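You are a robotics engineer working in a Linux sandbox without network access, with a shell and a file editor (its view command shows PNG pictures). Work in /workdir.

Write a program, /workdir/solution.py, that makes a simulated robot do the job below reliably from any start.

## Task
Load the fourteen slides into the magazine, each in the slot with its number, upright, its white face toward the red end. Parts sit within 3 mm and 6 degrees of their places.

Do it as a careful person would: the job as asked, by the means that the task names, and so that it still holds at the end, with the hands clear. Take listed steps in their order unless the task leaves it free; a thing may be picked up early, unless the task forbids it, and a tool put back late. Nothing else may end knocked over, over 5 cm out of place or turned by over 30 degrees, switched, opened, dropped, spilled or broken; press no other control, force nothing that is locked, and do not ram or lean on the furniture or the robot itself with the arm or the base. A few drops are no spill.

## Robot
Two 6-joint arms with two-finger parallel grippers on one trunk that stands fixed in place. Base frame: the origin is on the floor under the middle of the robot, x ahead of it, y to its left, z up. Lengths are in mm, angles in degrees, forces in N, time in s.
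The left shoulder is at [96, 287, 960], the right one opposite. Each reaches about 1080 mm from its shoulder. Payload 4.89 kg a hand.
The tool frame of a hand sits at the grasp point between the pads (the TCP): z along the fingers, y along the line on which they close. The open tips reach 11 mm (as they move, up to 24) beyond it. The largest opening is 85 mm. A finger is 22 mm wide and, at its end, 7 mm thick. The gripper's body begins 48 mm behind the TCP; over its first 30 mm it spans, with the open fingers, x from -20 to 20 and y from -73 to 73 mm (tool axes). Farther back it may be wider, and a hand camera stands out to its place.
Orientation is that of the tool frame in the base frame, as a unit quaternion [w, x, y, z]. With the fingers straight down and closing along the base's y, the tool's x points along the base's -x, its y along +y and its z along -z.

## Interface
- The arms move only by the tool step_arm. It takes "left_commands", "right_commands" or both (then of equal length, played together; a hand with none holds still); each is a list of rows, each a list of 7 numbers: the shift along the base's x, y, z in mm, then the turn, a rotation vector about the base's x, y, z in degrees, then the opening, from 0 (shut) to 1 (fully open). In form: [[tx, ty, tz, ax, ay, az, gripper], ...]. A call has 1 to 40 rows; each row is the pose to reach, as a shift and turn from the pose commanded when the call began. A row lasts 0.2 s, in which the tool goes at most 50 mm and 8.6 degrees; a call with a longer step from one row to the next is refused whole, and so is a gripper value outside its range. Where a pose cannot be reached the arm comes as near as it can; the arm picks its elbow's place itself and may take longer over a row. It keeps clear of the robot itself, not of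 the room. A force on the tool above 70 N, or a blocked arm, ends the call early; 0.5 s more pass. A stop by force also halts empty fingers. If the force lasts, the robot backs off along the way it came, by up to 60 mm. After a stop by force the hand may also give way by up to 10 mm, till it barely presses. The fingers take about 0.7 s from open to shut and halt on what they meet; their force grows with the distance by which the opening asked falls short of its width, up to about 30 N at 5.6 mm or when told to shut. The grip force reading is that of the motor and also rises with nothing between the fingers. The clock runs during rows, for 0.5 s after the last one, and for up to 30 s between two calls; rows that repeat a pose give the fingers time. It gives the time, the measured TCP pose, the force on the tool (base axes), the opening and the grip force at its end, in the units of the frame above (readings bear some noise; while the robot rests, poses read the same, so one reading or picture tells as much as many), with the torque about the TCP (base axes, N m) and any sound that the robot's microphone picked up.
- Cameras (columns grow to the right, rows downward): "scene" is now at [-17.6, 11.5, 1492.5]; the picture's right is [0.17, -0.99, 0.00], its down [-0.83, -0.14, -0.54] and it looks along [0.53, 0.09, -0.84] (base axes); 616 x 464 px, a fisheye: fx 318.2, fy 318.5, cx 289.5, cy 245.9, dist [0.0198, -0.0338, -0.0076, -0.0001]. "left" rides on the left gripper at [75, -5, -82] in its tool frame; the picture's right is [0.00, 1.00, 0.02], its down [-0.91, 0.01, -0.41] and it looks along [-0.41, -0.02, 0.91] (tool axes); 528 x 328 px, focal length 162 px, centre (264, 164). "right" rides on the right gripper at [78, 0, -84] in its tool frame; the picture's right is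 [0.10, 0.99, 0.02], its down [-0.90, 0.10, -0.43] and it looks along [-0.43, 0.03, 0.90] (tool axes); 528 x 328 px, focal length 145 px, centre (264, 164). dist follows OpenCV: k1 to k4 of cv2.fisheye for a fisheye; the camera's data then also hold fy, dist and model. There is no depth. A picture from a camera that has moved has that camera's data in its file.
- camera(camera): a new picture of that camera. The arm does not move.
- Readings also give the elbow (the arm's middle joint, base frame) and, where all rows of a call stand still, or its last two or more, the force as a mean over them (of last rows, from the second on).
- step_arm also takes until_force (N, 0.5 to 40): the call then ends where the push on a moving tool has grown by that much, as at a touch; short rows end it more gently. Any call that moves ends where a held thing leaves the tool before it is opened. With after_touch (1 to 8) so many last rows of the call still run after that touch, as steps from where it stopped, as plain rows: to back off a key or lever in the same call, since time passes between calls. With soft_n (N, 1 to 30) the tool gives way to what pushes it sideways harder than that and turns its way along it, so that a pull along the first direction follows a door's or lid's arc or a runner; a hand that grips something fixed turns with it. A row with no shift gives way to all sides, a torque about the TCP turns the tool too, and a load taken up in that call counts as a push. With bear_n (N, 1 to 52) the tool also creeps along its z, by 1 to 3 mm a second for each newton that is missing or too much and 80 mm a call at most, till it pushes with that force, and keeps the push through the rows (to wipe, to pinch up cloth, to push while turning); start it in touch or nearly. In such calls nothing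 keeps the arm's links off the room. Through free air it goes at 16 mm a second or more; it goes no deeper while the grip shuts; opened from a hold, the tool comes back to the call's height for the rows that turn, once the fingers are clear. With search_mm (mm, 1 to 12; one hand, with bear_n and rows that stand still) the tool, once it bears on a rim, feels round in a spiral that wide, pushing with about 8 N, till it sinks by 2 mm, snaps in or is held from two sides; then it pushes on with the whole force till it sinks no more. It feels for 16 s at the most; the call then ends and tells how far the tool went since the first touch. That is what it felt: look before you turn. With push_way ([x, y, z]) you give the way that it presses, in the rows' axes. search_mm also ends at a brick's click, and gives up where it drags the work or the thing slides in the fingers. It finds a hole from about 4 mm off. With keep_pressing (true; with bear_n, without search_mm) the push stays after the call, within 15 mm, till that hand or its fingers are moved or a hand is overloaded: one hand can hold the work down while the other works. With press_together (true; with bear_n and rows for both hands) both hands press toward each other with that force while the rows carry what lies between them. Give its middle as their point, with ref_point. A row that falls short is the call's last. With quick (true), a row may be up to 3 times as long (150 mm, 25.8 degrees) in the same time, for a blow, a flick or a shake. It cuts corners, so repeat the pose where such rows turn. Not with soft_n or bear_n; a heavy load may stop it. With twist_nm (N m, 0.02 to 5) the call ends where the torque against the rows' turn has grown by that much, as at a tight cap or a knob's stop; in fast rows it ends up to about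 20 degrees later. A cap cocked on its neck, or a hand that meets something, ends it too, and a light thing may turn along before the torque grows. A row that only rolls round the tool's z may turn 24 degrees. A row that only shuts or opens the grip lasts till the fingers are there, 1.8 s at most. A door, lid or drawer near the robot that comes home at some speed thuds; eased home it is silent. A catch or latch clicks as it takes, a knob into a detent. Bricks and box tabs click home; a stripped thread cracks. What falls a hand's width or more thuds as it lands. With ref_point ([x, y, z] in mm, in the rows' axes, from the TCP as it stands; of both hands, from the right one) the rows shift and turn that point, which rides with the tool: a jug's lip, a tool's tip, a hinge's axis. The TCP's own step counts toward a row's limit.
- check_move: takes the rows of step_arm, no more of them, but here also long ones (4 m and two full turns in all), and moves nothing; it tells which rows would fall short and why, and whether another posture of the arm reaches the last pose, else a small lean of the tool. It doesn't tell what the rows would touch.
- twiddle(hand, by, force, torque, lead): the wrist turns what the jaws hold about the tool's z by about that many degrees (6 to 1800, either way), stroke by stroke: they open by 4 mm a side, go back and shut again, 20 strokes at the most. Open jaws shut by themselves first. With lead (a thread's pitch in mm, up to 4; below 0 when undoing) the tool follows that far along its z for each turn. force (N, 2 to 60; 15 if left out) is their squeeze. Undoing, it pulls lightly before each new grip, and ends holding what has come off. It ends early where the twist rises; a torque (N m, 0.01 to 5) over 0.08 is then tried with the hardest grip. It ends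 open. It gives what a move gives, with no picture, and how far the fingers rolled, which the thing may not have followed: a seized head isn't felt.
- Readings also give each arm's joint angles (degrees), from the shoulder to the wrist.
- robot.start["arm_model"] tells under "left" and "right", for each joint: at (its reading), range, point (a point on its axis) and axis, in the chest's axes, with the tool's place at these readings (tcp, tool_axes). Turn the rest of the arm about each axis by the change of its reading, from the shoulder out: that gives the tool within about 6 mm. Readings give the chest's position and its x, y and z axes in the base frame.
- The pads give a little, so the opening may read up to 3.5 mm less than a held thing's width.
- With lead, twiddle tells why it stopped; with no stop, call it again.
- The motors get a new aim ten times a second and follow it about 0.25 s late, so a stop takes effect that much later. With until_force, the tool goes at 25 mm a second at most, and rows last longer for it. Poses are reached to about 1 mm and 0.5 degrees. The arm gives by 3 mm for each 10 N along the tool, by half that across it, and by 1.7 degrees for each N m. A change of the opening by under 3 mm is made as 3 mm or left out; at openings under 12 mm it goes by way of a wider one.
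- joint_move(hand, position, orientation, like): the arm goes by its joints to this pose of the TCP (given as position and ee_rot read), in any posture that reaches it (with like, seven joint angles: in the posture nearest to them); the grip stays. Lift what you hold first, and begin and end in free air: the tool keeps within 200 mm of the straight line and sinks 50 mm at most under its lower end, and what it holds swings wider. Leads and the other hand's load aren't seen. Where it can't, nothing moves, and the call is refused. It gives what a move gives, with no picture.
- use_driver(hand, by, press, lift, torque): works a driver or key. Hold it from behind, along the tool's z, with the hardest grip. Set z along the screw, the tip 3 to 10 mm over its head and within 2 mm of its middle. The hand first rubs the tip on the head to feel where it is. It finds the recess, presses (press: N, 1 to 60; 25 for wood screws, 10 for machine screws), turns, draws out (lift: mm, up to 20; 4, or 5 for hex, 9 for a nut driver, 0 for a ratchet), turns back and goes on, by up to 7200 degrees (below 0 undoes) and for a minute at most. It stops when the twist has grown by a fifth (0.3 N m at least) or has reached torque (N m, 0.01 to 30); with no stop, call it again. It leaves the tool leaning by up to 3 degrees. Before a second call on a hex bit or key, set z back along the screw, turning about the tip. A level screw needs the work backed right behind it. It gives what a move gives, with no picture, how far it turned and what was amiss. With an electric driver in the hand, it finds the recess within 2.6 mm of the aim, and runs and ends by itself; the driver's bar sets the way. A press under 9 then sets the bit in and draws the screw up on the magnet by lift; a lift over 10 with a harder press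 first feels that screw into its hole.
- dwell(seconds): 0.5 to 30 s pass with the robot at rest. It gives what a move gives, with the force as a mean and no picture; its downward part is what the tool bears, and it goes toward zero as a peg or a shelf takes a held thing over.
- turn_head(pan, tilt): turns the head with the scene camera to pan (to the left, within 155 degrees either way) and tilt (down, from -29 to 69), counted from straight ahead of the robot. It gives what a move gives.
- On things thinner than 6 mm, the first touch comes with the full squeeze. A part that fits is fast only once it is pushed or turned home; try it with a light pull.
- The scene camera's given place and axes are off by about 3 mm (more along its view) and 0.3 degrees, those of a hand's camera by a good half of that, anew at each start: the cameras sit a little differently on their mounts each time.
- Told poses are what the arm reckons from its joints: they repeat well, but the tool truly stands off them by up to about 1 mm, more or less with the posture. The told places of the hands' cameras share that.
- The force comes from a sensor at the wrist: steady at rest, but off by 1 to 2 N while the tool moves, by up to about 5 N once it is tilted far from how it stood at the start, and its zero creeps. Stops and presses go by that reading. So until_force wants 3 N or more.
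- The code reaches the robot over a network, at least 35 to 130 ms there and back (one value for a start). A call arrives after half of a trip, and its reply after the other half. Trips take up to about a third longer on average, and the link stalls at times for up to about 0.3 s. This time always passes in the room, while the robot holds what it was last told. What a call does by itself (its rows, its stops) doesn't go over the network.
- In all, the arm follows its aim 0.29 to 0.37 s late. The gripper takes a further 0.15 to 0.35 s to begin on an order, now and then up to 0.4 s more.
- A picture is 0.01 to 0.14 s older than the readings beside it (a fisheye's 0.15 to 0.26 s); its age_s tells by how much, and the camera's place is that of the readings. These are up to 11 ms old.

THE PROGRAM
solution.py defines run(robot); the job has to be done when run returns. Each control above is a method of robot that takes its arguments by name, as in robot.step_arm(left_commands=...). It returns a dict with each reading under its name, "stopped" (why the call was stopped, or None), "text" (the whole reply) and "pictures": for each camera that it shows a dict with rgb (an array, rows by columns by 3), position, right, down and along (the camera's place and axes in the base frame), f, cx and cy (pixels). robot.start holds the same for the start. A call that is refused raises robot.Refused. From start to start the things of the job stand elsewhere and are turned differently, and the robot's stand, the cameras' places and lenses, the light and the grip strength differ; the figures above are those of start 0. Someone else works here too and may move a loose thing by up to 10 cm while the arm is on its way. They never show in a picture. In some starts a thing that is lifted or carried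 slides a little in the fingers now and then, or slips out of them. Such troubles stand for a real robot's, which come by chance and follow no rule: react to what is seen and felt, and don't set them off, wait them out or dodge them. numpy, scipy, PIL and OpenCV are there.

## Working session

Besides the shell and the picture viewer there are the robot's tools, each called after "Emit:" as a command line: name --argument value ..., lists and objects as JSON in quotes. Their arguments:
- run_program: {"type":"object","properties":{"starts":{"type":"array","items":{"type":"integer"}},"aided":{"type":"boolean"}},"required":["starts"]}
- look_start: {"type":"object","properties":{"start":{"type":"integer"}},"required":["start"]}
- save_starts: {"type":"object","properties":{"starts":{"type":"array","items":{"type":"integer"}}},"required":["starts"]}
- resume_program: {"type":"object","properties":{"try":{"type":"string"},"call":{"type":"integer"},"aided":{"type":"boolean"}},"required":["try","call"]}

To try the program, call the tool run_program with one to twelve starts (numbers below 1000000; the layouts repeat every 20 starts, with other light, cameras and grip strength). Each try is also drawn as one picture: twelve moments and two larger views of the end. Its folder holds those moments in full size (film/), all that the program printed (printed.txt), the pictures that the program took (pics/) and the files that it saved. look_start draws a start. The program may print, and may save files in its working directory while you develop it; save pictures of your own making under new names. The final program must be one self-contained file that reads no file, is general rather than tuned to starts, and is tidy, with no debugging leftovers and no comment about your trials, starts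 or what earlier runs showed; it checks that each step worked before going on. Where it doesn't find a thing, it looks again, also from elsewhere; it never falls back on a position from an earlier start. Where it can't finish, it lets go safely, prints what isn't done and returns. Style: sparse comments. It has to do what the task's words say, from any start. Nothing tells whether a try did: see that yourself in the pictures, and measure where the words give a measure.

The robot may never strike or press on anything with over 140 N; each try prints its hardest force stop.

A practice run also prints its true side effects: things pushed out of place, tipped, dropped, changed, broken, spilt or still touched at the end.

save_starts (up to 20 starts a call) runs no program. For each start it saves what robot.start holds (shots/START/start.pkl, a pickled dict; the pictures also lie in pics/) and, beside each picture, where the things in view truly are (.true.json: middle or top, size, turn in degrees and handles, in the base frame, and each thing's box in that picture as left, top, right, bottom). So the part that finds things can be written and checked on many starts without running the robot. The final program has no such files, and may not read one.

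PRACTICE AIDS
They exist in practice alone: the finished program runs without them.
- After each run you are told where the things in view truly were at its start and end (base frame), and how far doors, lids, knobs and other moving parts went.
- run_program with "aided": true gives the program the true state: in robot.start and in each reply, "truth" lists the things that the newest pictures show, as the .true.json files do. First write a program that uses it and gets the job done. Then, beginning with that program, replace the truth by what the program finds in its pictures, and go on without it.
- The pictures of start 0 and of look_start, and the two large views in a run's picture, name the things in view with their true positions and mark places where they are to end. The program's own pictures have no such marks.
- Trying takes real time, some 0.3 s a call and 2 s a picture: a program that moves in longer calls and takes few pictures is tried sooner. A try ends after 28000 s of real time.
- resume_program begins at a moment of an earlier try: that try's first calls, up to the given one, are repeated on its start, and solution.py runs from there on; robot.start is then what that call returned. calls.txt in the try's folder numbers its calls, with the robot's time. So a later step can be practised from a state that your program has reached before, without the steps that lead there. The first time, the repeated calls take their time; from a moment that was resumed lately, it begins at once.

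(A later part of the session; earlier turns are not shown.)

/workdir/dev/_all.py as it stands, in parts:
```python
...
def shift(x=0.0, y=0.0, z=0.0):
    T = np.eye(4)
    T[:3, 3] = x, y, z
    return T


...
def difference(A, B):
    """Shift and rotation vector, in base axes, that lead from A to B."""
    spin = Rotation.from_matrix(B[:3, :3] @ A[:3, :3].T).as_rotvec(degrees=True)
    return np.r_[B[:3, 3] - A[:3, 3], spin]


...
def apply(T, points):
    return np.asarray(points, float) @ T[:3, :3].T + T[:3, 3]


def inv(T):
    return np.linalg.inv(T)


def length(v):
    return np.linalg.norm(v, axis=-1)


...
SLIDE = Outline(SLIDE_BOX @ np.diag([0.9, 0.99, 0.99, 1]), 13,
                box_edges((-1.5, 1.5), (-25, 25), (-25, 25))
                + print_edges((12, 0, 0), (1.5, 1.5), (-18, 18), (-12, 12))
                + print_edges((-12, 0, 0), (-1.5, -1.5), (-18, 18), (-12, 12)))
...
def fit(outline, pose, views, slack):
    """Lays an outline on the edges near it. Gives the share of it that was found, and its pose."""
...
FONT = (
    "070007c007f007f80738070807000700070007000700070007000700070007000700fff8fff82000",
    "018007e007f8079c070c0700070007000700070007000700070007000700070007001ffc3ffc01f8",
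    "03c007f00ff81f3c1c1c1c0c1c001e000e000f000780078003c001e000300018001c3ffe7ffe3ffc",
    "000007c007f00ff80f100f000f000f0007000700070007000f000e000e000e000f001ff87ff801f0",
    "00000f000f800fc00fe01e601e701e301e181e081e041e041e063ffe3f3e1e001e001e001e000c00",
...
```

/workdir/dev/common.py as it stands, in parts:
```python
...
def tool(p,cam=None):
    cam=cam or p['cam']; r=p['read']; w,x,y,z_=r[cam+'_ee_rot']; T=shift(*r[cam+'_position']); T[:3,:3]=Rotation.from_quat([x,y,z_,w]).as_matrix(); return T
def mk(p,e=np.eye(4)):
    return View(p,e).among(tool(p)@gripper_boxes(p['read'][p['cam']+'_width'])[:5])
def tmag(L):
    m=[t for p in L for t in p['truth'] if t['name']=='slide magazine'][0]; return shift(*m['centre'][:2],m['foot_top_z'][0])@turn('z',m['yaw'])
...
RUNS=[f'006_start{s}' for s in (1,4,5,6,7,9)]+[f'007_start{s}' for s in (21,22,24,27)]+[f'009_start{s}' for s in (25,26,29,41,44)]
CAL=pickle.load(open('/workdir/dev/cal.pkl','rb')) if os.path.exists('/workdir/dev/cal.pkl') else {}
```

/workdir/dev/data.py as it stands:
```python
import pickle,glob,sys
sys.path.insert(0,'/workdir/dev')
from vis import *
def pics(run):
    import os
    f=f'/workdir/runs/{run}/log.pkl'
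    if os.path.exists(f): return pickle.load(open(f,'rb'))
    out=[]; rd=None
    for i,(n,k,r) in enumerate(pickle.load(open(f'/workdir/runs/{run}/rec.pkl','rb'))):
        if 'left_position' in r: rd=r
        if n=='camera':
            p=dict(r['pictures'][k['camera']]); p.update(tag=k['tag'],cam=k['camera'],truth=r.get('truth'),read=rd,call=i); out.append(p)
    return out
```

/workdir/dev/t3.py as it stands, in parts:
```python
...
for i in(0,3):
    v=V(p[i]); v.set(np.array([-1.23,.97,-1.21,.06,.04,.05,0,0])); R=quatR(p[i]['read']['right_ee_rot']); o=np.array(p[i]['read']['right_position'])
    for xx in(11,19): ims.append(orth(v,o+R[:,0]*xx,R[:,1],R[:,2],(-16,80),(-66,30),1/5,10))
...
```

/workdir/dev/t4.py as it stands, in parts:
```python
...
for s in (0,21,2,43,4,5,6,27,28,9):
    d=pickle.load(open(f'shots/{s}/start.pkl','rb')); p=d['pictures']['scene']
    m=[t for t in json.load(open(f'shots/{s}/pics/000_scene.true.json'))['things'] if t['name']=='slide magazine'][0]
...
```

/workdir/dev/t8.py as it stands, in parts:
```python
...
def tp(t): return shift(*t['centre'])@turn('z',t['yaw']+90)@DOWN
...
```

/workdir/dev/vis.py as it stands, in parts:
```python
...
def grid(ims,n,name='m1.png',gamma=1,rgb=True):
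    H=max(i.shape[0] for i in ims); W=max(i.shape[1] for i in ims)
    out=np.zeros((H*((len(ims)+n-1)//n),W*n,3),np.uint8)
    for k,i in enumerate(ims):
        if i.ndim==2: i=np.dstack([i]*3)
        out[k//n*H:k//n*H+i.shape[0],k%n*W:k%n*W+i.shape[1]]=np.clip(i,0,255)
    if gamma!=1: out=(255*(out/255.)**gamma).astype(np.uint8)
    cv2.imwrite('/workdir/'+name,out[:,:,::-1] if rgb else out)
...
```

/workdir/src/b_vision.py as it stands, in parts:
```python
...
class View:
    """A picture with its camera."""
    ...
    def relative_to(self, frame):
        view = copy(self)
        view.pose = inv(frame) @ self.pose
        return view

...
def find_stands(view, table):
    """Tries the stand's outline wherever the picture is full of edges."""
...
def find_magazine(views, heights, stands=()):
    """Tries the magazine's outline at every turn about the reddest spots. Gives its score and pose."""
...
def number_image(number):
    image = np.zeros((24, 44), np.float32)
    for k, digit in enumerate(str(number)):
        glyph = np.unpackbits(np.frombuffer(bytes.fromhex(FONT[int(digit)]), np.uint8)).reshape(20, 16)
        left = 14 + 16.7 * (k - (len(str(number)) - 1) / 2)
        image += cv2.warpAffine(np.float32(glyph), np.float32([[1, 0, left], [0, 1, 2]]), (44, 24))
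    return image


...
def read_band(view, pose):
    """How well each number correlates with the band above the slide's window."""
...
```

```bash
cd /workdir && for f in t12 t13 t14 setfont t7 tail; do echo "#### $f"; cat dev/$f.py | cut -c1-260; done
```

```text
#### t12
from common import *
out=[]
for r in [f'009_start{s}' for s in (25,26,29,41,44)]:
    for p in pics(r):
        if p['tag']!='show': continue
        o='left' if p['cam']=='right' else 'right'; A=tool(p,o)
        v=mk(p,CAL[r,p['cam']][1]).among(A@gripper_boxes(50.5)[:5])
        s,q=fit(SLIDE,polish(partial(slide_rating,[v]),A@shift(z=36.5)@turn('z',180),(1,1,1,1,1,1))[1],[v],(1,1,1,2,2,2))
        Z,Y=np.mgrid[-26:-10:.125,-12:12:.125]+.0625
        im=v.colours(v.project(apply(q,np.dstack([Y*0+1.5,-Y,Z]))))
        out.append((r,p['cam'],s,im))
pickle.dump(out,open('dev/bands.pkl','wb'))
ims=[]
for i,(r,c,s,im) in enumerate(out):
    im=(im/np.percentile(im,80)*220).clip(0,255).astype(np.uint8); cv2.putText(im,'%d %.2f'%(i,s),(0,124),0,.45,(0,255,0)); ims.append(im)
grid(ims,8)
#### t13
from common import *
lab=[9,2,6,11,4,7,1,5,3,12,10,3,2,11,1,14,4,12,7,13,5,8,9,10,9,2,9,6,4,11,3,13,8,2,14,7,1,6,2,14,11,4,9,13,7,5]
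B=pickle.load(open('dev/bands.pkl','rb')); G={d:[] for d in range(10)}
for n,(r,c,s,im) in zip(lab,B):
    g=im[:,::-1].mean(2); hi=np.percentile(g[30:95],75); lo=np.percentile(g[30:95,40:150],1.5); g=((hi-g)/(hi-lo)).astype(np.float32)
    if hi>253 and n!=6: continue
    for d,x in ([(n,96)] if n<10 else [(1,96-33.3),(n-10,96+33.3)]): G[d].append((cv2.getRectSubPix(g,(90,128),(x-.5,63.5)),r,c,n))
font=[];ims=[]
for d in range(10):
    ref=G[d][0][0][16:104,13:77]; offs=[]
    for g,*_ in G[d]:
        _,_,_,l=cv2.minMaxLoc(cv2.matchTemplate(g,ref,cv2.TM_CCOEFF_NORMED)); offs.append(l)
    offs=np.array(offs,float); print(d,[(n,int(o[0]-13)) for (_,_,_,n),o in zip(G[d],offs)])
    offs[:,0]+=13-np.median(offs[:,0])
    m=np.mean([cv2.getRectSubPix(g[0],(64,96),(o[0]+31.5,o[1]+43.5)) for g,o in zip(G[d],offs)],0)
    rows=np.where((m[3:-3].max(1)>.5))[0]+3; cz=(rows[0]+rows[-1])/2; print('  h',rows[-1]-rows[0]+1,'zc',(np.median(offs[:,1])-4+cz+.5)/8-26)
    m=cv2.getRectSubPix(m,(64,80),(31.5,cz)); b=cv2.resize(m,(16,20),interpolation=cv2.INTER_AREA)>.5
    font.append(np.packbits(b).tobytes().hex()); ims.append(np.vstack([m*255,np.kron(b,np.ones((4,4)))*255]))
pickle.dump(font,open('dev/font.pkl','wb')); grid(ims,10)
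#### t14
from t8 import *
ims=[];E=[]
for r in RUNS[:10]:
    for p in pics(r):
        if p['tag'] not in('pre','held'): continue
        A=tool(p); v=mk(p,CAL[r,p['cam']][1]).relative_to(A)
        t=[t for t in p['truth'] if t['name']=='mounted slide' and length(apply(inv(A),t['centre'])-[0,0,36])<12]
        if not t: continue
        H=inv(A)@tp(t[0]); white=H[0,0]>0
        s,q=fit(SLIDE,shift(z=36.5),[v],(1,.4,1,.5,2,.5)); E.append([s,*difference(H if white else H@turn('z',180),q),slide_rating([v],q[None],1)[0]])
        c=read_band(v,q); o=np.argsort(-c); ratio=(1-c[o[1]]**2)/(1-c[o[0]]**2)
        Z,Y=np.mgrid[-30:28:.5,-28:28:.5]; im=v.colours(v.project(apply(q,np.dstack([Y*0+1.5,-Y,Z])))); im=(im*200/np.percentile(im,90)).clip(0,255).astype(np.uint8)
        cv2.putText(im,'%d %.2f'%(o[0]+1,c[o[0]]),(0,97),0,.45,(0,255,0));cv2.putText(im,'%d %.2f %s'%(o[1]+1,ratio,r[9:]+p['cam'][0]),(0,112),0,.45,(0,255,0))
        ims.append((white,c[o[0]],ratio,im))
E=np.array(E); print(len(E),E.mean(0),E.std(0),E.min(0),E.max(0),sep='\n')
print('grey',np.sort([c for w,c,_,_ in ims if not w])[-8:]); W=sorted([x for x in ims if x[0]],key=lambda x:x[2]); print('white',np.sort([x[1] for x in W])[:8],len(W),np.percentile([x[2] for x in W],[5,10,25,50]))
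grid([x[3] for x in W[:70]],14)
#### setfont
import pickle
f=pickle.load(open('dev/font.pkl','rb')); s=open('src/b_vision.py').read()
a=s.index("FONT = (\n")+9; b=s.index(")\n",a)
open('src/b_vision.py','w').write(s[:a]+''.join('    "%s",\n'%x for x in f)+s[b:])
#### t7
from common import *
ims=[]
for r in RUNS:
    L=pics(r); p=L[0]; M=tmag(L); v=View(p); t=time.time()
    s,T=find_magazine([v],760,60); t1=time.time()
    S=find_stands(v,M[2,3]); TS=tstands(L)
    print(r[4:],round(s,2),difference(M,T)[[0,1,2,5]].round(0),[(score(STAND,q[None],[v],1).round(2).item(),min((difference(x,q)[[0,1,5]].round(0).tolist() for x in TS),key=lambda d:length(d[:2]))) for q in S],round(t1-t,1),round(time.time()-t1,1))
    ims.append(draw(v,[(MAGAZINE,T,(0,255,0))]+[(STAND,q,(255,255,0)) for q in S],2)[360:620,340:860])
grid(ims,3)
#### tail
import sys,pickle,numpy as np
np.set_printoptions(suppress=True,precision=1,linewidth=200)
run,a,b=sys.argv[1],int(sys.argv[2]),int(sys.argv[3])
L=pickle.load(open(f'/workdir/runs/{run}/rec.pkl','rb'))
if a<0: a,b=len(L)+a,len(L)+b
for i in range(a,min(b,len(L))):
    n,k,r=L[i]
    if n!='step_arm': print(i,n,k); continue
    for h in('left','right'):
        if h+'_commands' in k:
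            c=k[h+'_commands']; print(i,h[0],len(c),np.array(c[-1][:6]),round(c[-1][6]*85),'F' if 'until_force' in k else '','->',np.array(r[h+'_position']),'w',r[h+'_width'],np.array(r[h+'_ft_force']),np.array(r[h+'_joint angles']).round() if len(sys.argv)>4 
    x={q:v for q,v in r.items() if q.split('_')[0] not in('left','right') and q not in('text','pictures','truth','clock','chest position','chest axes','head pan, tilt') and 'joints allow' not in q and v}
    if x: print('    ',str(x)[:330])
```

```bash
cd /workdir && sed -i 's/g=im\[:,::-1\].mean(2)/g=im.mean(2)/' dev/t13.py && python dev/t13.py && cp m1.png m2.png && python dev/setfont.py && cat dev/t8.py | cut -c1-250 && time python dev/t14.py
```

```text
0 [(10, 0), (10, 0)]
  h 79 zc -18.625
1 [(1, 0), (12, 7), (10, 7), (11, 3), (11, 1), (1, 1), (12, 0), (13, 3), (10, 6), (11, 4), (11, 2), (13, 7), (14, 8), (1, 1), (14, 3), (11, 5), (11, 3), (13, 4)]
  h 77 zc -18.5625
2 [(12, 0), (12, -7), (2, -5), (2, 2), (2, -2)]
  h 80 zc -18.625
3 [(3, 0), (13, 0), (3, 2), (13, 4), (13, 1)]
  h 79 zc -18.5625
4 [(4, 0), (4, 1), (14, 5), (14, 1), (4, 2)]
  h 77 zc -18.5625
5 [(5, 0), (5, -3), (5, 3)]
  h 81 zc -18.6875
6 [(6, 0), (6, 2), (6, 3)]
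  h 78 zc -18.5
7 [(7, 0), (7, -2), (7, 2), (7, -1)]
  h 80 zc -18.625
8 [(8, 0), (8, 4)]
  h 79 zc -18.5625
9 [(9, 0), (9, -2), (9, -4), (9, -2)]
  h 79 zc -18.5625
from common import *
def groups():
    for r in RUNS:
        L=pics(r)
        for cam in('left','right'):
            P=[p for p in L if p['tag']=='survey' and p['cam']==cam]
            if not P: continue
            T,e=CAL[r,cam]; S=tstands(L); st=(max if cam=='left' else min)(S,key=lambda s:s[1,3])
            for g,c in ((P[:3],st[:3,3]),(P[3:6],T[:3,3]-[60,0,0])):
                if len(g)==3:
                    tr={tuple(t['centre']):t for p in g for t in p['truth'] if t['name']=='mounted slide' and length((t['centre']-c)[:2])<170}
                    yield r,cam,[mk(p,e) for p in g],T,S,c,list(tr.values())
def tp(t): return shift(*t['centre'])@turn('z',t['yaw']+90)@DOWN
def crops(V,q,text):
    ims=[]
    for v in V:
        im=np.pad(draw(v,[(SLIDE,q,(0,255,0))],2),((300,300),(300,300),(0,0))); x,y=np.clip((v.project(q[:3,3])*2).astype(int),-200,[1200,800])+300; ims.append(im[y-55:y+55,x-64:x+64])
    im=np.hstack(ims); cv2.putText(im,text,(0,12),0,.45,(255,255,0)); return im
if __name__=='__main__':
  ims=[]
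  for r,cam,V,T,S,c,tr in groups():
    t=time.time(); S=[track(STAND,s,V,(1,1,0,0,0,.5))[1] for s in S]
    seated=[t for t in tr if abs(t['centre'][2]-T[2,3]-36)<2 and abs(apply(inv(T),t['centre'])[1])<3 and abs(apply(inv(T),t['centre'])[0])<85]; tr=[t for t in tr if t not in seated]
    solids=joined([T@MAGAZINE_BOXES]+[s@STAND_BOXES for s in S]+[tp(t)@SLIDE_BOX for t in seated])
    F=find_slides(V,T[2,3],c,175,solids); t=time.time()-t
    good=[]; used=set()
    for x in tr:
        d,i=min([(length(q[:3,3]-x['centre']),i) for i,(s,q) in enumerate(F)],default=(99,0))
        if d<8: used.add(i); good.append((F[i][0],d))
        else: good.append((0,0)); ims.append(crops(V,tp(x),'miss '+r[9:]+cam[0]))
        if 2.5<d<8: ims.append(crops(V,F[i][1],'off %s%s %.2f %.1f'%(r[9:],cam[0],F[i][0],d)))
    bad=[F[i] for i in range(len(F)) if i not in used]
    ims+=[crops(V,q,'false %s%s %.2f'%(r[9:],cam[0],s)) for s,q in bad]
    print(r[4:],cam[0],round(t,1),' '.join('%d/%.1f'%(a*100,b) for a,b in sorted(good)),'|',' '.join('%d'%(a*100) for a,b in bad),flush=True)
  grid(ims[:40],4,gamma=.75)
151
[ 0.81 -0.36  0.05 -0.    0.01 -0.06 -0.01  0.7 ]
[0.07 0.57 0.5  0.69 0.14 1.05 0.27 0.11]
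[ 0.57 -2.19 -1.32 -4.43 -0.27 -4.44 -0.98  0.44]
[0.91 1.1  1.44 1.59 0.31 2.62 0.93 0.89]
grey [0.34 0.35 0.36 0.38 0.38 0.39 0.39 0.49]
white [0.82 0.84 0.85 0.86 0.87 0.88 0.88 0.88] 74 [1.77 1.86 2.17 2.58]
real	0m17.153s
user	0m31.158s
sys	0m2.279s
```

View /workdir/m1.png

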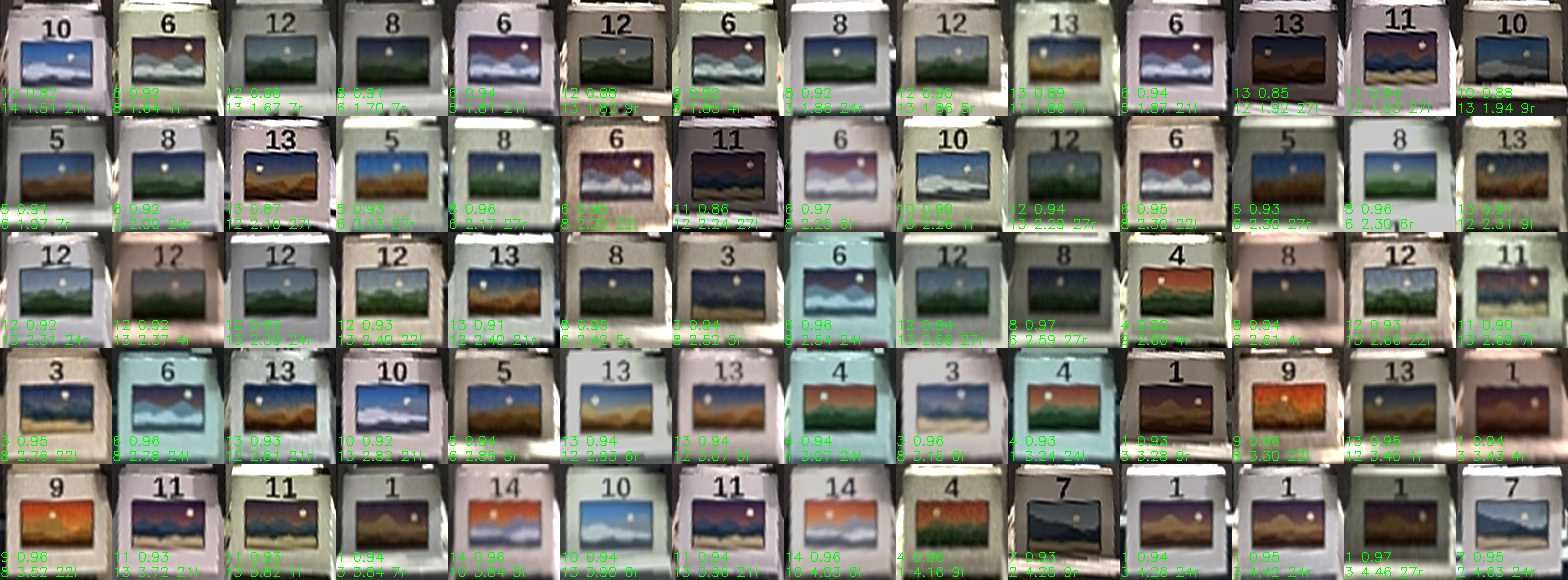

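View /workdir/m2.png

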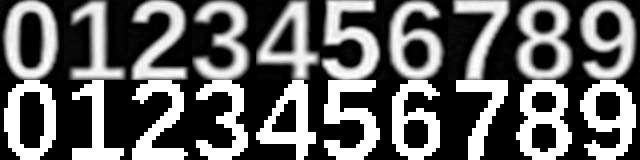

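```bash
cd /workdir && cat > dev/t15.py <<'E'
from t8 import *
import common
D=[]
for r in RUNS[:10]:
    for p in pics(r):
        if p['tag'] not in('pre','held'): continue
        A=tool(p); v=mk(p,CAL[r,p['cam']][1]).relative_to(A)
        t=[t for t in p['truth'] if t['name']=='mounted slide' and length(apply(inv(A),t['centre'])-[0,0,36])<12]
        if not t or (inv(A)@tp(t[0]))[0,0]<0: continue
        s,q=fit(SLIDE,shift(z=36.5),[v],(1,.4,1,.5,2,.5)); n=read_band(v,q).argmax()+1
        if n>9: D.append((v,q,n))
for adv in (15.2,15.6,16.0,16.4,16.8):
    def number_image(number):
        image = np.zeros((24, 44), np.float32)
        for k, digit in enumerate(str(number)):
            glyph = np.unpackbits(np.frombuffer(bytes.fromhex(FONT[int(digit)]), np.uint8)).reshape(20, 16)
            left = 14 + adv * (k - (len(str(number)) - 1) / 2)
            image += cv2.warpAffine(np.float32(glyph), np.float32([[1, 0, left], [0, 1, 2]]), (44, 24))
        return image
    common.number_image=number_image
    R=[]
    for v,q,n in D:
        c=read_band(v,q); o=np.argsort(-c); R.append((n,o[0]+1==n,c[o[0]],(1-c[o[1]]**2)/(1-c[o[0]]**2)))
    R=np.array(R); print(adv,R[:,1].mean(),[(n,R[R[:,0]==n,2].mean().round(3).item()) for n in range(10,15)],R[:,3].min().round(2),R[:,3].mean().round(2))
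E
python dev/t15.py
cat > dev/t7.py <<'E'
from common import *
for r in RUNS:
    L=pics(r); p=L[0]; M=tmag(L); v=View(p); t=time.time()
    S=find_stands(v,741); t1=time.time()
    s,T=find_magazine([v],[741],S); t2=time.time()
    o=[]
    for cam in('left','right'):
        V=[mk(p) for p in L if p['cam']==cam and p['tag'] in('cal','mag')][:2]
        if len(V)==2:
            s2,T2=find_magazine(V,np.arange(711,772,15),S); o.append((round(s2.item(),2),difference(M,T2)[[0,1,2,5]].round(0).tolist()))
    print(r[4:],len(S),round(s,2),difference(M,T)[[0,1,2,5]].round(0),o,round(t1-t,1),round(t2-t1,1),round(time.time()-t2,1),flush=True)
print({p['tag'] for p in L})
E
python dev/t7.py
```

```text
15.2 1.0 [(10, 0.905), (11, 0.882), (12, 0.918), (13, 0.889), (14, 0.937)] 1.49 2.31
15.6 1.0 [(10, 0.92), (11, 0.903), (12, 0.931), (13, 0.91), (14, 0.956)] 1.64 2.77
16.0 1.0 [(10, 0.921), (11, 0.91), (12, 0.933), (13, 0.918), (14, 0.964)] 1.64 2.99
16.4 1.0 [(10, 0.91), (11, 0.91), (12, 0.927), (13, 0.917), (14, 0.963)] 1.58 2.89
16.8 1.0 [(10, 0.884), (11, 0.897), (12, 0.912), (13, 0.906), (14, 0.951)] 1.48 2.49
start1 2 0.8 [-9. -5.  4. -1.] [(0.75, [2.0, -0.0, -7.0, 0.0]), (0.58, [-10.0, -4.0, -30.0, 0.0])] 3.1 0.6 5.0
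start4 2 0.8 [-7.  4.  8. -1.] [(0.83, [3.0, -4.0, -12.0, 0.0]), (0.56, [26.0, 5.0, -25.0, -179.0])] 2.9 0.5 5.0
start5 2 0.79 [-0.  2. -3. -0.] [(0.77, [2.0, 1.0, -1.0, -0.0]), (0.56, [-8.0, -7.0, -13.0, 179.0])] 3.1 0.7 5.2
start6 2 0.69 [-2. -8.  5. -0.] [(0.8, [1.0, 0.0, 1.0, 0.0]), (0.75, [-0.0, 1.0, -1.0, 0.0])] 3.1 0.5 4.5
start7 2 0.81 [-14. -11.  10.   1.] [(0.71, [1.0, -2.0, -10.0, -0.0]), (0.73, [1.0, 0.0, 2.0, -0.0])] 3.1 0.6 4.8
start9 2 0.67 [ 8. 13. -9.  1.] [(0.74, [1.0, -1.0, 5.0, -0.0]), (0.73, [5.0, -9.0, -0.0, 179.0])] 3.1 0.5 4.3
start21 2 0.8 [-8.  0.  4. -1.] [(0.9, [1.0, -1.0, -2.0, -0.0]), (0.77, [8.0, 3.0, -12.0, 0.0])] 3.1 0.6 4.9
start22 2 0.78 [-13.  -0.   8.  -1.] [(0.68, [-3.0, -5.0, -10.0, -0.0]), (0.74, [3.0, 2.0, -0.0, -0.0])] 3.0 0.6 4.2
start24 2 0.8 [-6.  4.  8.  1.] [(0.79, [-1.0, -1.0, 3.0, 0.0]), (0.82, [6.0, 2.0, -4.0, 0.0])] 3.0 0.6 4.6
start27 2 0.8 [-15.  -1.  10.   1.] [(0.84, [1.0, -2.0, -0.0, -0.0]), (0.83, [1.0, -0.0, 2.0, -0.0])] 3.2 0.7 4.7
start25 2 0.79 [ 7. -0. -3.  0.] [(0.77, [2.0, -1.0, -4.0, -1.0]), (0.77, [-0.0, -1.0, 1.0, -0.0])] 2.9 0.6 4.7
start26 2 0.67 [ 3. -2.  5.  0.] [(0.81, [1.0, 1.0, 4.0, 0.0]), (0.66, [1.0, 8.0, -6.0, 0.0])] 2.8 0.5 4.1
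start29 2 0.71 [ 5.  8. -9. -1.] [(0.79, [1.0, -2.0, 1.0, -0.0]), (0.86, [1.0, -0.0, -4.0, 0.0])] 2.8 0.5 3.8
start41 2 0.83 [-11.   4.   4.   0.] [(0.75, [0.0, -1.0, -1.0, -1.0]), (0.79, [1.0, -0.0, -1.0, -1.0])] 2.7 0.5 4.4
start44 2 0.81 [-5.  0.  8.  1.] [(0.89, [1.0, -1.0, -2.0, -0.0]), (0.7, [2.0, -1.0, -5.0, 0.0])] 3.0 0.6 4.7
{'show', 'take', 'flatheld', 'survey', 'cal', 'take2', 'scene'}
```

```bash
cd /workdir && cat dev/ex6.py | cut -c1-250; cat dev/t5.py | cut -c1-250
```

```text
class View:
    def __init__(s,p,e=np.eye(4),b=None):
        s.pose=shift(*p['position']); s.pose[:3,:3]=np.array([p['right'],p['down'],p['along']]).T
def run(robot):
    np.set_printoptions(suppress=True,precision=1)
    out=open('notes.txt','w')
    def P(*a): print(*a,file=out,flush=True)
    rig=Rig(robot); L,R=rig.arms
    def tl(p,yaw,pitch=0): return shift(*p)@turn('ZY',[yaw,-pitch])@DOWN
    park=lambda a:tl([400,a.side*420,1010],0)
    rig.move_both({a:[park(a)] for a in rig.arms})
    robot.turn_head(pan=5,tilt=46)
    robot.tag='scene'; T=robot.camera(camera='scene')['truth']
    mag=[t for t in T if t['name']=='slide magazine'][0]
    S=[t for t in T if t['name']=='mounted slide']
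    c=np.array(mag['centre']); c[2]=mag['foot_top_z'][0]; my=mag['yaw']; Z=c[2]
    rng=np.random.default_rng(int(L.pose[0,3]*10+robot.start['left_position'][0]*10))
    for a in rig.arms:
        hd=-20 if a is L else 30
        robot.tag='cal'
        for yw,pt,dz in ((0,0,150),(-120,0,120),(-60,30,120),(60,30,120),(120,0,120)):
            Rm=tl([0,0,0],hd+yw,pt)[:3,:3]; p=c-Rm@[55,0,0]*(pt==0)+Rm[:,2]*30*(pt>0); p[2]=c[2]+dz
            rig.move(a,tl(p+[0,0,15],hd+yw,pt),tl(p,hd+yw,pt)); rig.look(a)
        rig.move(a,park(a))
    k=0
    M=c+[-150,0,170]
    for a in rig.arms:
        o=rig.other(a); sg=a.side
        mine=[t for t in S if (t['centre'][1]-c[1]-20)*sg>0]
        mid=[t for t in mine if abs(t['centre'][2]-c[2]-47)<3]
        sc=np.mean([t['centre'] for t in mid],0); sc[2]=c[2]
        for i,t in enumerate(sorted(mine,key=lambda t:t['centre'][2])):
            s=np.array(t['centre']); top=s[2]+25
            y=t['yaw']-90
            G=tl([s[0],s[1],top+11.5],y)
            if not a.reaches(G,Z,2): P('skip',t); continue
            a.opening=62
            up=tl([s[0],s[1],Z+165],y)
            rig.move(a,up,shift(z=25)@G); rig.feel(a,G); rig.grip(a,SQUEEZE)
            if abs(a.width-50)>2: P('miss'); rig.grip(a,62); rig.move(a,up); continue
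            a.held=shift(z=36.5)
            try:
                rig.move(a,shift(z=30)@G,speed=10); rig.move(a,up)
                Sl=tl(M,-sg*80,40); A=Sl@inv(a.held)
                B=tl(M,sg*100,40)@turn('z',180)@shift(-68,0,-8)
                if not o.reaches(B,Z,2): P('viewer?',o.posture(B))
                o.opening=85
                W=lambda x,T:shift(y=x.side*130)@T
                rig.move_both({a:[W(a,A)],o:[W(o,B)]}); rig.move_both({a:[A],o:[B]})
                robot.tag='show'; rig.look(o)
                rig.move_both({a:[W(a,A)],o:[W(o,B)]})
                if i==1:
                    Sl=tl(M,-sg*90,45); A=Sl@inv(a.held)
                    B=Sl@shift(z=0 if a is L else 8)@turn('y',90)@turn('z',90 if a is L else 180)@shift(z=-21.5+1.2)
                    if not o.reaches(B,Z,2): B=B@turn('z',180)
                    o.opening=62
                    P('B',B[:3,2],o.posture(B),gap(a.solids(A),o.solids(B)))
                    rig.move_both({a:[W(a,A)],o:[W(o,B@shift(z=-50))]}); rig.move_both({a:[A],o:[B@shift(z=-50)]}); robot.tag='take'; rig.look(o)
                    r=robot.check_move(**{o.name+'_commands':o.rows([B])}); P(r['text'])
                    P('feel',rig.feel(o,B),difference(B,o.pose)); rig.grip(o,SQUEEZE); P('both',o.width,a.width,o.force,a.force)
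                    a.held=None; rig.grip(a,62); o.held=inv(B)@Sl; rig.move(a,A@shift(z=-45),speed=15); robot.tag='take2'; rig.look(a); robot.tag='flatheld'; rig.look(o)
                    P('feel',rig.feel(a,A),difference(A,a.pose)); rig.grip(a,SQUEEZE); P('both',o.width,a.width,o.force,a.force)
                    o.held=None; rig.grip(o,62); a.held=shift(z=36.5); rig.move(o,B@shift(z=-50),speed=15)
                    rig.move_both({a:[W(a,A)],o:[W(o,o.aim)]})
                if i<3:
                    n=[2,3,4,8,9,12][3*(a is R)+i]; Tg=slot_pose(shift(*c)@turn('z',my),n)@inv(a.held)
                    if not a.reaches(Tg,Z,2): Tg=Tg@turn('z',180)
                    rig.move_both({o:[park(o)],a:[shift(z=90)@Tg]}); rig.move(a,shift(z=26)@Tg)
                    for dy in(0,1,-1):
                        if not rig.feel(a,shift(z=11)@Tg@shift(y=dy)): break
                        rig.move(a,shift(z=22)@Tg@shift(y=(1,-1,0)[dy]))
                else:
                    p=[sc+[rng.uniform(-80,-10),rng.uniform(-90,90),165],c+[rng.uniform(-200,-100),sg*rng.uniform(50,120),165],c+apply(turn('z',my),[sg*rng.uniform(20,80),rng.uniform(-20,20),135]),sc+[rng.uniform(0,70),rng.uniform(-90,90),165]][i-3]
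                    rig.move_both({o:[park(o)],a:[tl(p+[0,0,20],rng.uniform(-60,60))]}); rig.move(a,shift(z=-20)@a.aim@turn('y',rng.uniform(-6,6)))
                a.held=None; rig.grip(a,62); rig.move(a,shift(z=Z+170-a.aim[2,3])@a.aim)
            except Trouble as e:
                P('trouble',e); a.held=o.held=None
                rig.move_both({x:[x.aim@shift(z=-40),shift(y=x.side*100)@x.aim@shift(z=-40),park(x)] for x in rig.arms})
            k+=1
        a.opening=85
        for cen in (sc,c+[-60,0,0]):
            for off,pt in (([-150,-70*sg,220],22),([-150,70*sg,220],22),([-30,0,250],0)):
                B=tl(cen+off,0,pt)@shift(-76,0,83)
                if a.reaches(B,Z): rig.move(a,B); robot.tag='survey'; rig.look(a)
        rig.move(a,park(a))
    robot.tag='scene'; robot.camera(camera='scene')
from common import *
from collections import defaultdict
C={}; RES=defaultdict(list)
for r in RUNS:
    L=pics(r)
    for cam in('left','right'):
        P=[p for p in L if p['tag']=='cal' and p['cam']==cam]; M=tmag(P)
        t=time.time(); s,T,e=calibrate(M,[mk(p) for p in P])
        C[r,cam]=(T,e)
        lat=[(inv(T)@fit(MAGAZINE,T,[mk(p,e)],(2,2,0,0,0,1))[1])[1,3] for p in P]
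        if len(sys.argv)>1: print(r[4:],cam[0],round(s,2),difference(M,T)[[0,1,2,5]].round(1),difference(np.eye(4),e).round(1),np.round(np.std(lat),2))
        RES['lat'].append((np.std(lat),s,T[2,3]-M[2,3]))
        if r[:3]=='006' and cam=='right': continue
        for p in P:
            v=mk(p,e); o=MAGAZINE; seen,f,n,ex=v.sight(o,T,1.5,NOTHING); m=o.middles[seen]
            res=((f-v.project(apply(T,m)))*n).sum(1)
            out=unit(o.faces[seen]).sum(1); out[abs(m[:,2]-8.4)<.01]=(m[abs(m[:,2]-8.4)<.01]-[0,-36.5,8.4])*(1-o.ways[seen][abs(m[:,2]-8.4)<.01])
            sg=np.sign(((v.project(apply(T,m+unit(out*[1,1,0.01])))-v.project(apply(T,m)))*n).sum(1))
            tw=apply(inv(T),v.eye)-m; w=(o.faces[seen]@tw[...,None])[...,0]*v.focal[0]/length(tw)[:,None]**2
            for i in range(len(m)):
                k=tuple(np.where(o.ways[seen][i]>0,0,m[i]).round(1).tolist())+(int(np.digitize(w[i].min(),[0.3,2.5])),)
                RES[k].append(res[i]*sg[i] if ex[i] else np.nan)
pickle.dump(C,open('dev/cal.pkl','wb'))
print(np.mean(RES['lat'],0),np.std(RES.pop('lat'),0))
for k in sorted(RES):
    a=np.array(RES[k])
    if len(a)>60: print(k,len(a),'ex %.2f med %.2f mad %.2f'%(np.mean(a==a),np.nanmedian(a),np.nanmedian(abs(a-np.nanmedian(a)))))
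```

```bash
cd /workdir && sed -i 's/left = 14 + 16.7 \*/left = 14 + 16 */' src/b_vision.py && cat > dev/t16.py <<'E'
from common import *
import json
ims=[]
for s in range(10):
    st=pickle.load(open(f'shots/{s}/start.pkl','rb')); p=st['pictures']['scene']
    T=json.load(open(glob.glob(f'shots/{s}/pics/*scene.true.json')[0]))
    T=T if isinstance(T,list) else list(T.values())[0]
    print(s,[(t['name'][:9],np.round(t['centre'][:2]).astype(int).tolist(),round(t.get('yaw',0))) for t in T if t['name']!='mounted slide' and 'centre' in t], np.round(st['left_position']),np.round(st['right_position']))
    im=p['rgb'].copy(); cv2.putText(im,str(s),(5,25),0,.9,(255,255,0),2); ims.append(im[:400,:520])
grid(ims,4)
E
python dev/t16.py
```

```text
Traceback (most recent call last):
  File "/workdir/dev/t16.py", line 8, in <module>
    print(s,[(t['name'][:9],np.round(t['centre'][:2]).astype(int).tolist(),round(t.get('yaw',0))) for t in T if t['name']!='mounted slide' and 'centre' in t], np.round(st['left_position']),np.round(st['right_position']))
                                                                                                           ^
TypeError: 'float' object is not iterable
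```

View /workdir/m1.png

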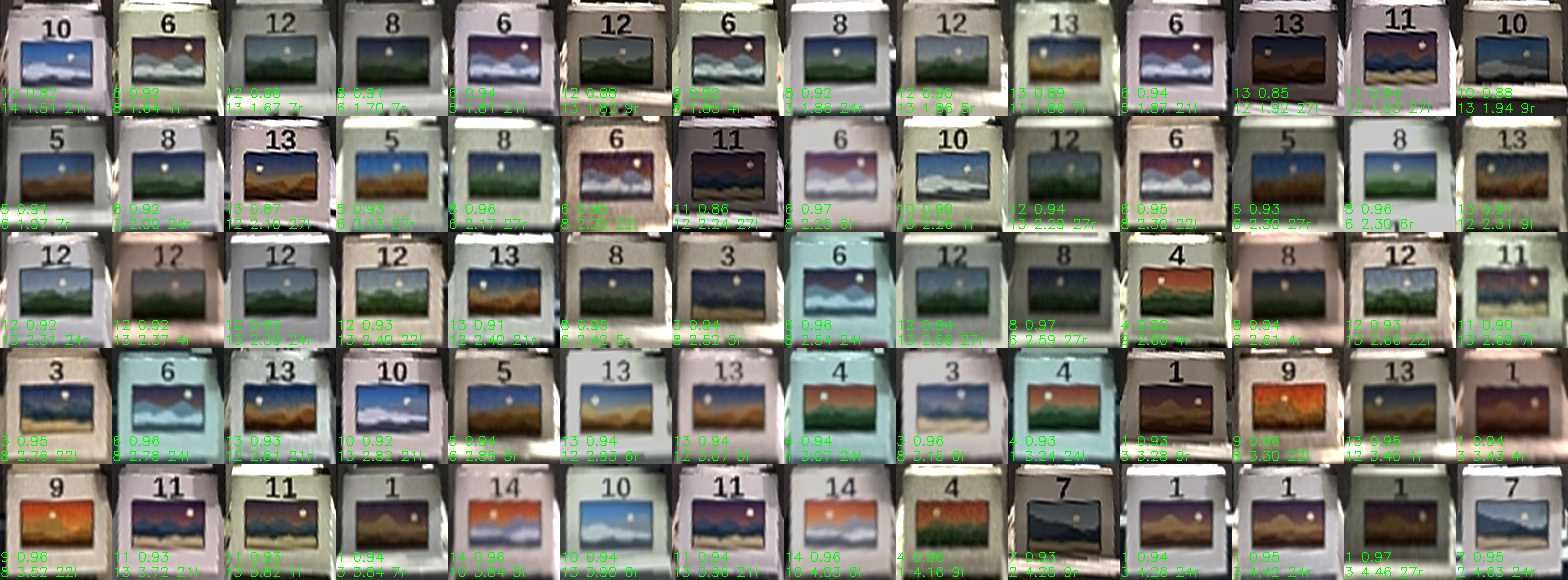

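```bash
cd /workdir && sed -i "s/list(T.values())\[0\]/[v for v in T.values() if isinstance(v,list)][0]/" dev/t16.py && python dev/t16.py
```

```text
0 [('slide mag', [772, 113], -178), ('sorting s', [847, 486], -121)] [ 598.  428. 1024.] [ 442. -497. 1012.]
1 [('slide mag', [639, 47], -166), ('sorting s', [714, 337], -89)] [ 515.  218. 1039.] [ 546. -128. 1082.]
2 [('slide mag', [609, 61], 3), ('sorting s', [634, -181], -131)] [ 577.  272. 1064.] [ 661. -216.  980.]
3 [('slide mag', [743, 70], 8), ('sorting s', [838, -190], -100)] [ 587.  240. 1002.] [ 727. -304.  994.]
4 [('slide mag', [662, 75], -165), ('sorting s', [755, -196], -91)] [ 508.  323. 1061.] [ 537. -162. 1014.]
5 [('slide mag', [556, 162], 40), ('sorting s', [708, 450], -77)] [ 568.  455. 1072.] [ 558.  -49. 1085.]
6 [('slide mag', [634, 104], 88), ('sorting s', [706, 359], -87)] [ 593.  522. 1011.] [ 559.  -42. 1058.]
7 [('slide mag', [605, 92], -9), ('sorting s', [681, -185], -48)] [ 510.  233. 1074.] [ 610. -129. 1062.]
8 [('slide mag', [703, 55], -9), ('sorting s', [828, -229], -91)] [ 505.  243. 1034.] [ 628. -125. 1026.]
9 [('slide mag', [638, 38], 111), ('sorting s', [663, -196], -71)] [ 568.  266. 1099.] [ 544. -134. 1099.]
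```

View /workdir/m1.png

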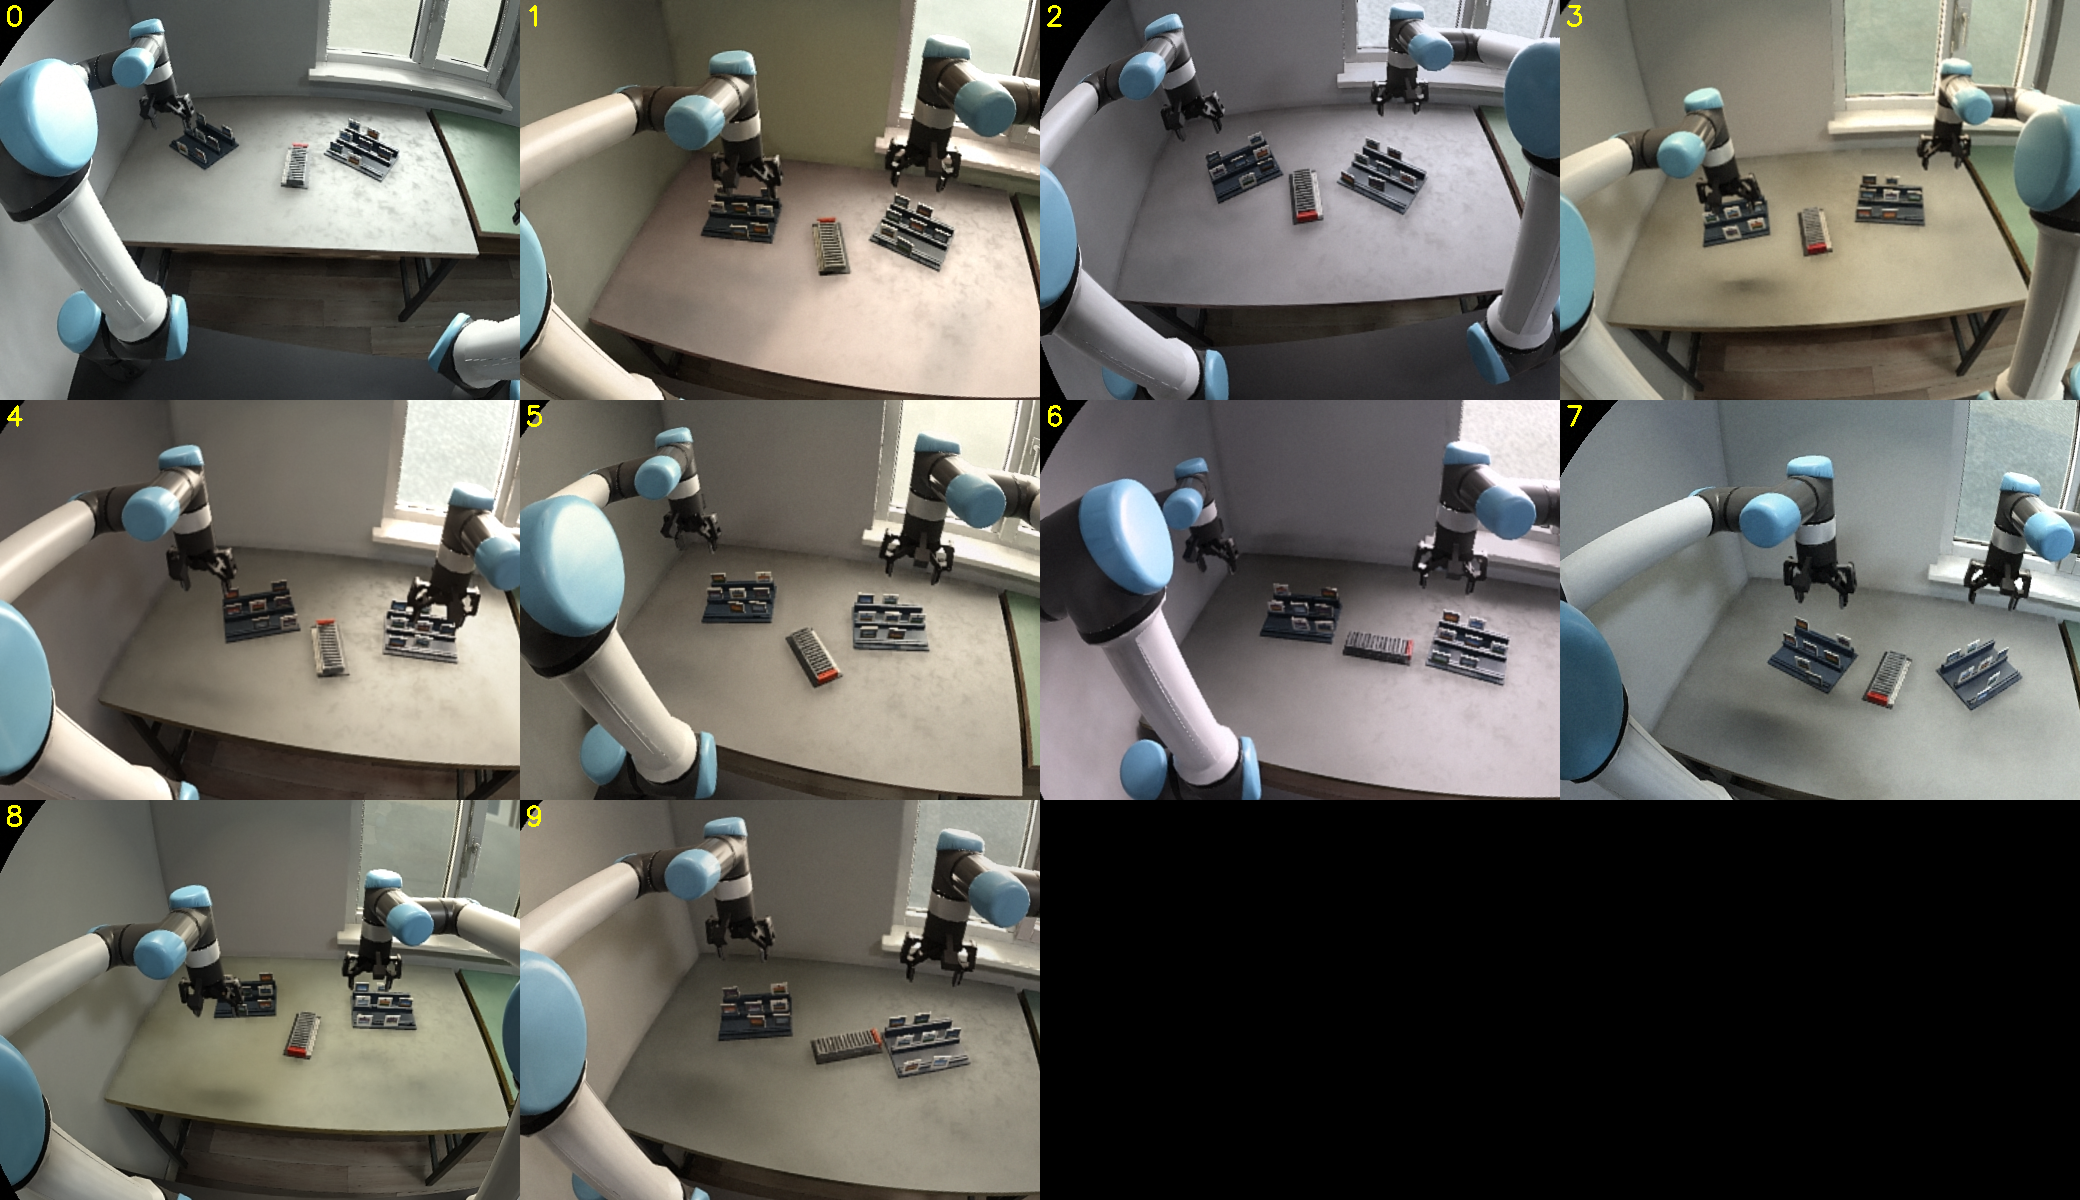

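```bash
cd /workdir && cat > dev/t17.py <<'E'
from t8 import *
from collections import Counter
for r in (RUNS[0],RUNS[7]):
    L=pics(r); print(r,Counter(p['tag'] for p in L)); M=tmag(L)
    for t in set(p['tag'] for p in L)-{'scene'}: print(t,np.round([tool(p)[2,3]-M[2,3] for p in L if p['tag']==t][:6]))
E
python dev/t17.py; sed -n 20,76p dev/ex5.py | cut -c1-220
```

```text
006_start1 Counter({'hover': 14, 'pre': 14, 'post': 14, 'cal': 8, 'survey': 6, 'scene': 1, 'end': 1})
hover [104. 105. 117. 118. 117. 129.]
pre [98. 98. 98. 98. 98. 97.]
post [110. 110. 110. 110. 110. 110.]
cal [110. 110. 110. 110. 110. 110.]
survey [196. 196. 200. 196. 196. 200.]
            b.go(h,p+[0,0,20],R); b.go(h,p,R,hold=1); b.snap(h,'cal')
        b.go(h,[420,sg*420,1000],tool(0))
    for h in ('left','right'):
        sg=1 if h=='left' else -1; o='right' if sg>0 else 'left'
        mine=[t for t in S if (t['centre'][1]-c[1]-20)*sg>0]
        M=c+[-170,0,190]
        hd=np.degrees(np.arctan2(M[1]+sg*420,M[0]-60))-sg*14
        Rv=tool(hd,60)@Rz(180)
        cam=M+Rz(hd)@[-80,0,30]
        pv=cam-Rv@[76,0,-83]
        chk(b.go(o,pv-Rz(hd)@[100,0,0]+[0,-sg*120,60],tool(hd-sg*80)),'v1')
        Rv=Rv@Rz(-sg*20)
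        pv=cam-Rv@[76,0,-83]
        chk(b.go(o,pv+[0,-sg*150,60],Rv),'v2')
        for t in sorted(mine,key=lambda t:t['centre'][2]):
            s=np.array(t['centre'])
            if np.hypot(s[0]-60,s[1]-420*sg)>895: continue
            y=(t['yaw']+180)%180-90; white=t['yaw']<0
            top=s[2]+25
            chk(b.go(h,[s[0],s[1],c[2]+170],tool(y),g=62/85),'to')
            chk(b.go(h,[s[0],s[1],top+45],hold=1),'hover')
            chk(b.go(h,[s[0],s[1],top+21.5-10],step=15),'down')
            r=chk(b.go(h,g=0.5,hold=1),'grip'); w0=r[h+'_width']; gf=r[h+'_grip_force']
            chk(b.go(h,[s[0],s[1],top+40],step=10),'lift')
            r=chk(b.go(h,[s[0],s[1],c[2]+170],hold=1),'lift2')
            if white: b.snap(h,'held')
            if white: chk(b.go(h,M+[100,sg*100,18],tool(hd-sg*90)),'turn')
            R=tool(hd-sg*180*white)
            chk(b.go(h,M+Rz(hd)@[60,0,18],R),'show0')
            chk(b.go(h,M+[0,0,18],R),'show1')
            r=chk(b.go(o,pv,Rv,hold=1),'show2'); b.snap(o,'show'); P('show',np.round(r[o+'_position']-pv,1),r[o+'_joint angles'],r[h+'_joint angles'])
            chk(b.go(o,pv+[0,-sg*150,60],Rv),'v2')
            p=c+Rz(my)@[(k-6.5)*12,0,0]; y=(my+90)%180-90
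            if white: chk(b.go(h,M+[100,sg*100,18],tool(hd-sg*90)),'turn')
            chk(b.go(h,p+[0,0,170],tool(y)),'carry')
            r=chk(b.go(h,p+[0,0,42+61.5],hold=1),'lower'); r2=b.snap(h,'pre')
            P(k,'w',w0,r[h+'_width'],gf,[(np.round(b.R[h].T@(u['centre']-b.p[h]),1).tolist(),u['tilt']) for u in r2['truth'] if np.linalg.norm(u['centre']-b.p[h])<50])
            if k in(0,7):
                q=b.p[h].copy()
                for d in ([0,0,0],[0,0,0],[0,.3,0],[0,.6,0],[0,.9,0],[0,.6,0],[0,0,0],[.3,0,0],[.6,0,0],[0,0,0],[0,0,-3],[0,0,-6],[0,0,0]):
                    r=b.go(h,q+d); P('  fine',d,np.round(r[h+'_position']-q-d,1),r['chest position'],r[h+'_ft_force'])
            r=b.go(h,p+[0,0,61+21.5+1],until_force=5,step=5)
            for dy in (1,-1,2,-2):
                if not r['stopped']: break
                P('  blocked',np.round(r[h+'_position']-p,1))
                q=p+Rz(my)@[0,dy,0]
                b.go(h,q+[0,0,93],tool(y),hold=1); r=b.go(h,q+[0,0,61+21.5+1],until_force=5,step=5)
            chk(b.go(h,g=60/85,hold=1),'open')
            b.go(h,p+[0,0,170])
            k+=1
        b.go(o,[420,-sg*420,1000],tool(hd-sg*80)); b.go(o,None,tool(0))
        b.go(h,[420,sg*420,1000],tool(0),g=1)
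    b.dump()
    h='left'; y=(my+90)%180-90; d=Rz(y)[:,0]
    b.go(h,c-d*125+[0,0,150],tool(y),g=0); b.go(h,c-d*125+[0,0,24+15])
    r=b.go(h,c-d*85+[0,0,24+15],until_force=15,step=5); P('push',r['stopped'],(r[h+'_position']-c)@d,r[h+'_ft_force'])
    b.go(h,c-d*125+[0,0,24+15]); b.go(h,c-d*125+[0,0,150])Traceback (most recent call last):
  File "/workdir/dev/t17.py", line 5, in <module>
    for t in set(p['tag'] for p in L)-{'scene'}: print(t,np.round([tool(p)[2,3]-M[2,3] for p in L if p['tag']==t][:6]))
                                                                   ~~~~^^^
  File "/workdir/dev/common.py", line 8, in tool
    cam=cam or p['cam']; r=p['read']; w,x,y,z_=r[cam+'_ee_rot']; T=shift(*r[cam+'_position']); T[:3,:3]=Rotation.from_quat([x,y,z_,w]).as_matrix(); return T
                                               ~^^^^^^^^^^^^^^^
KeyError: 'scene_ee_rot'
```

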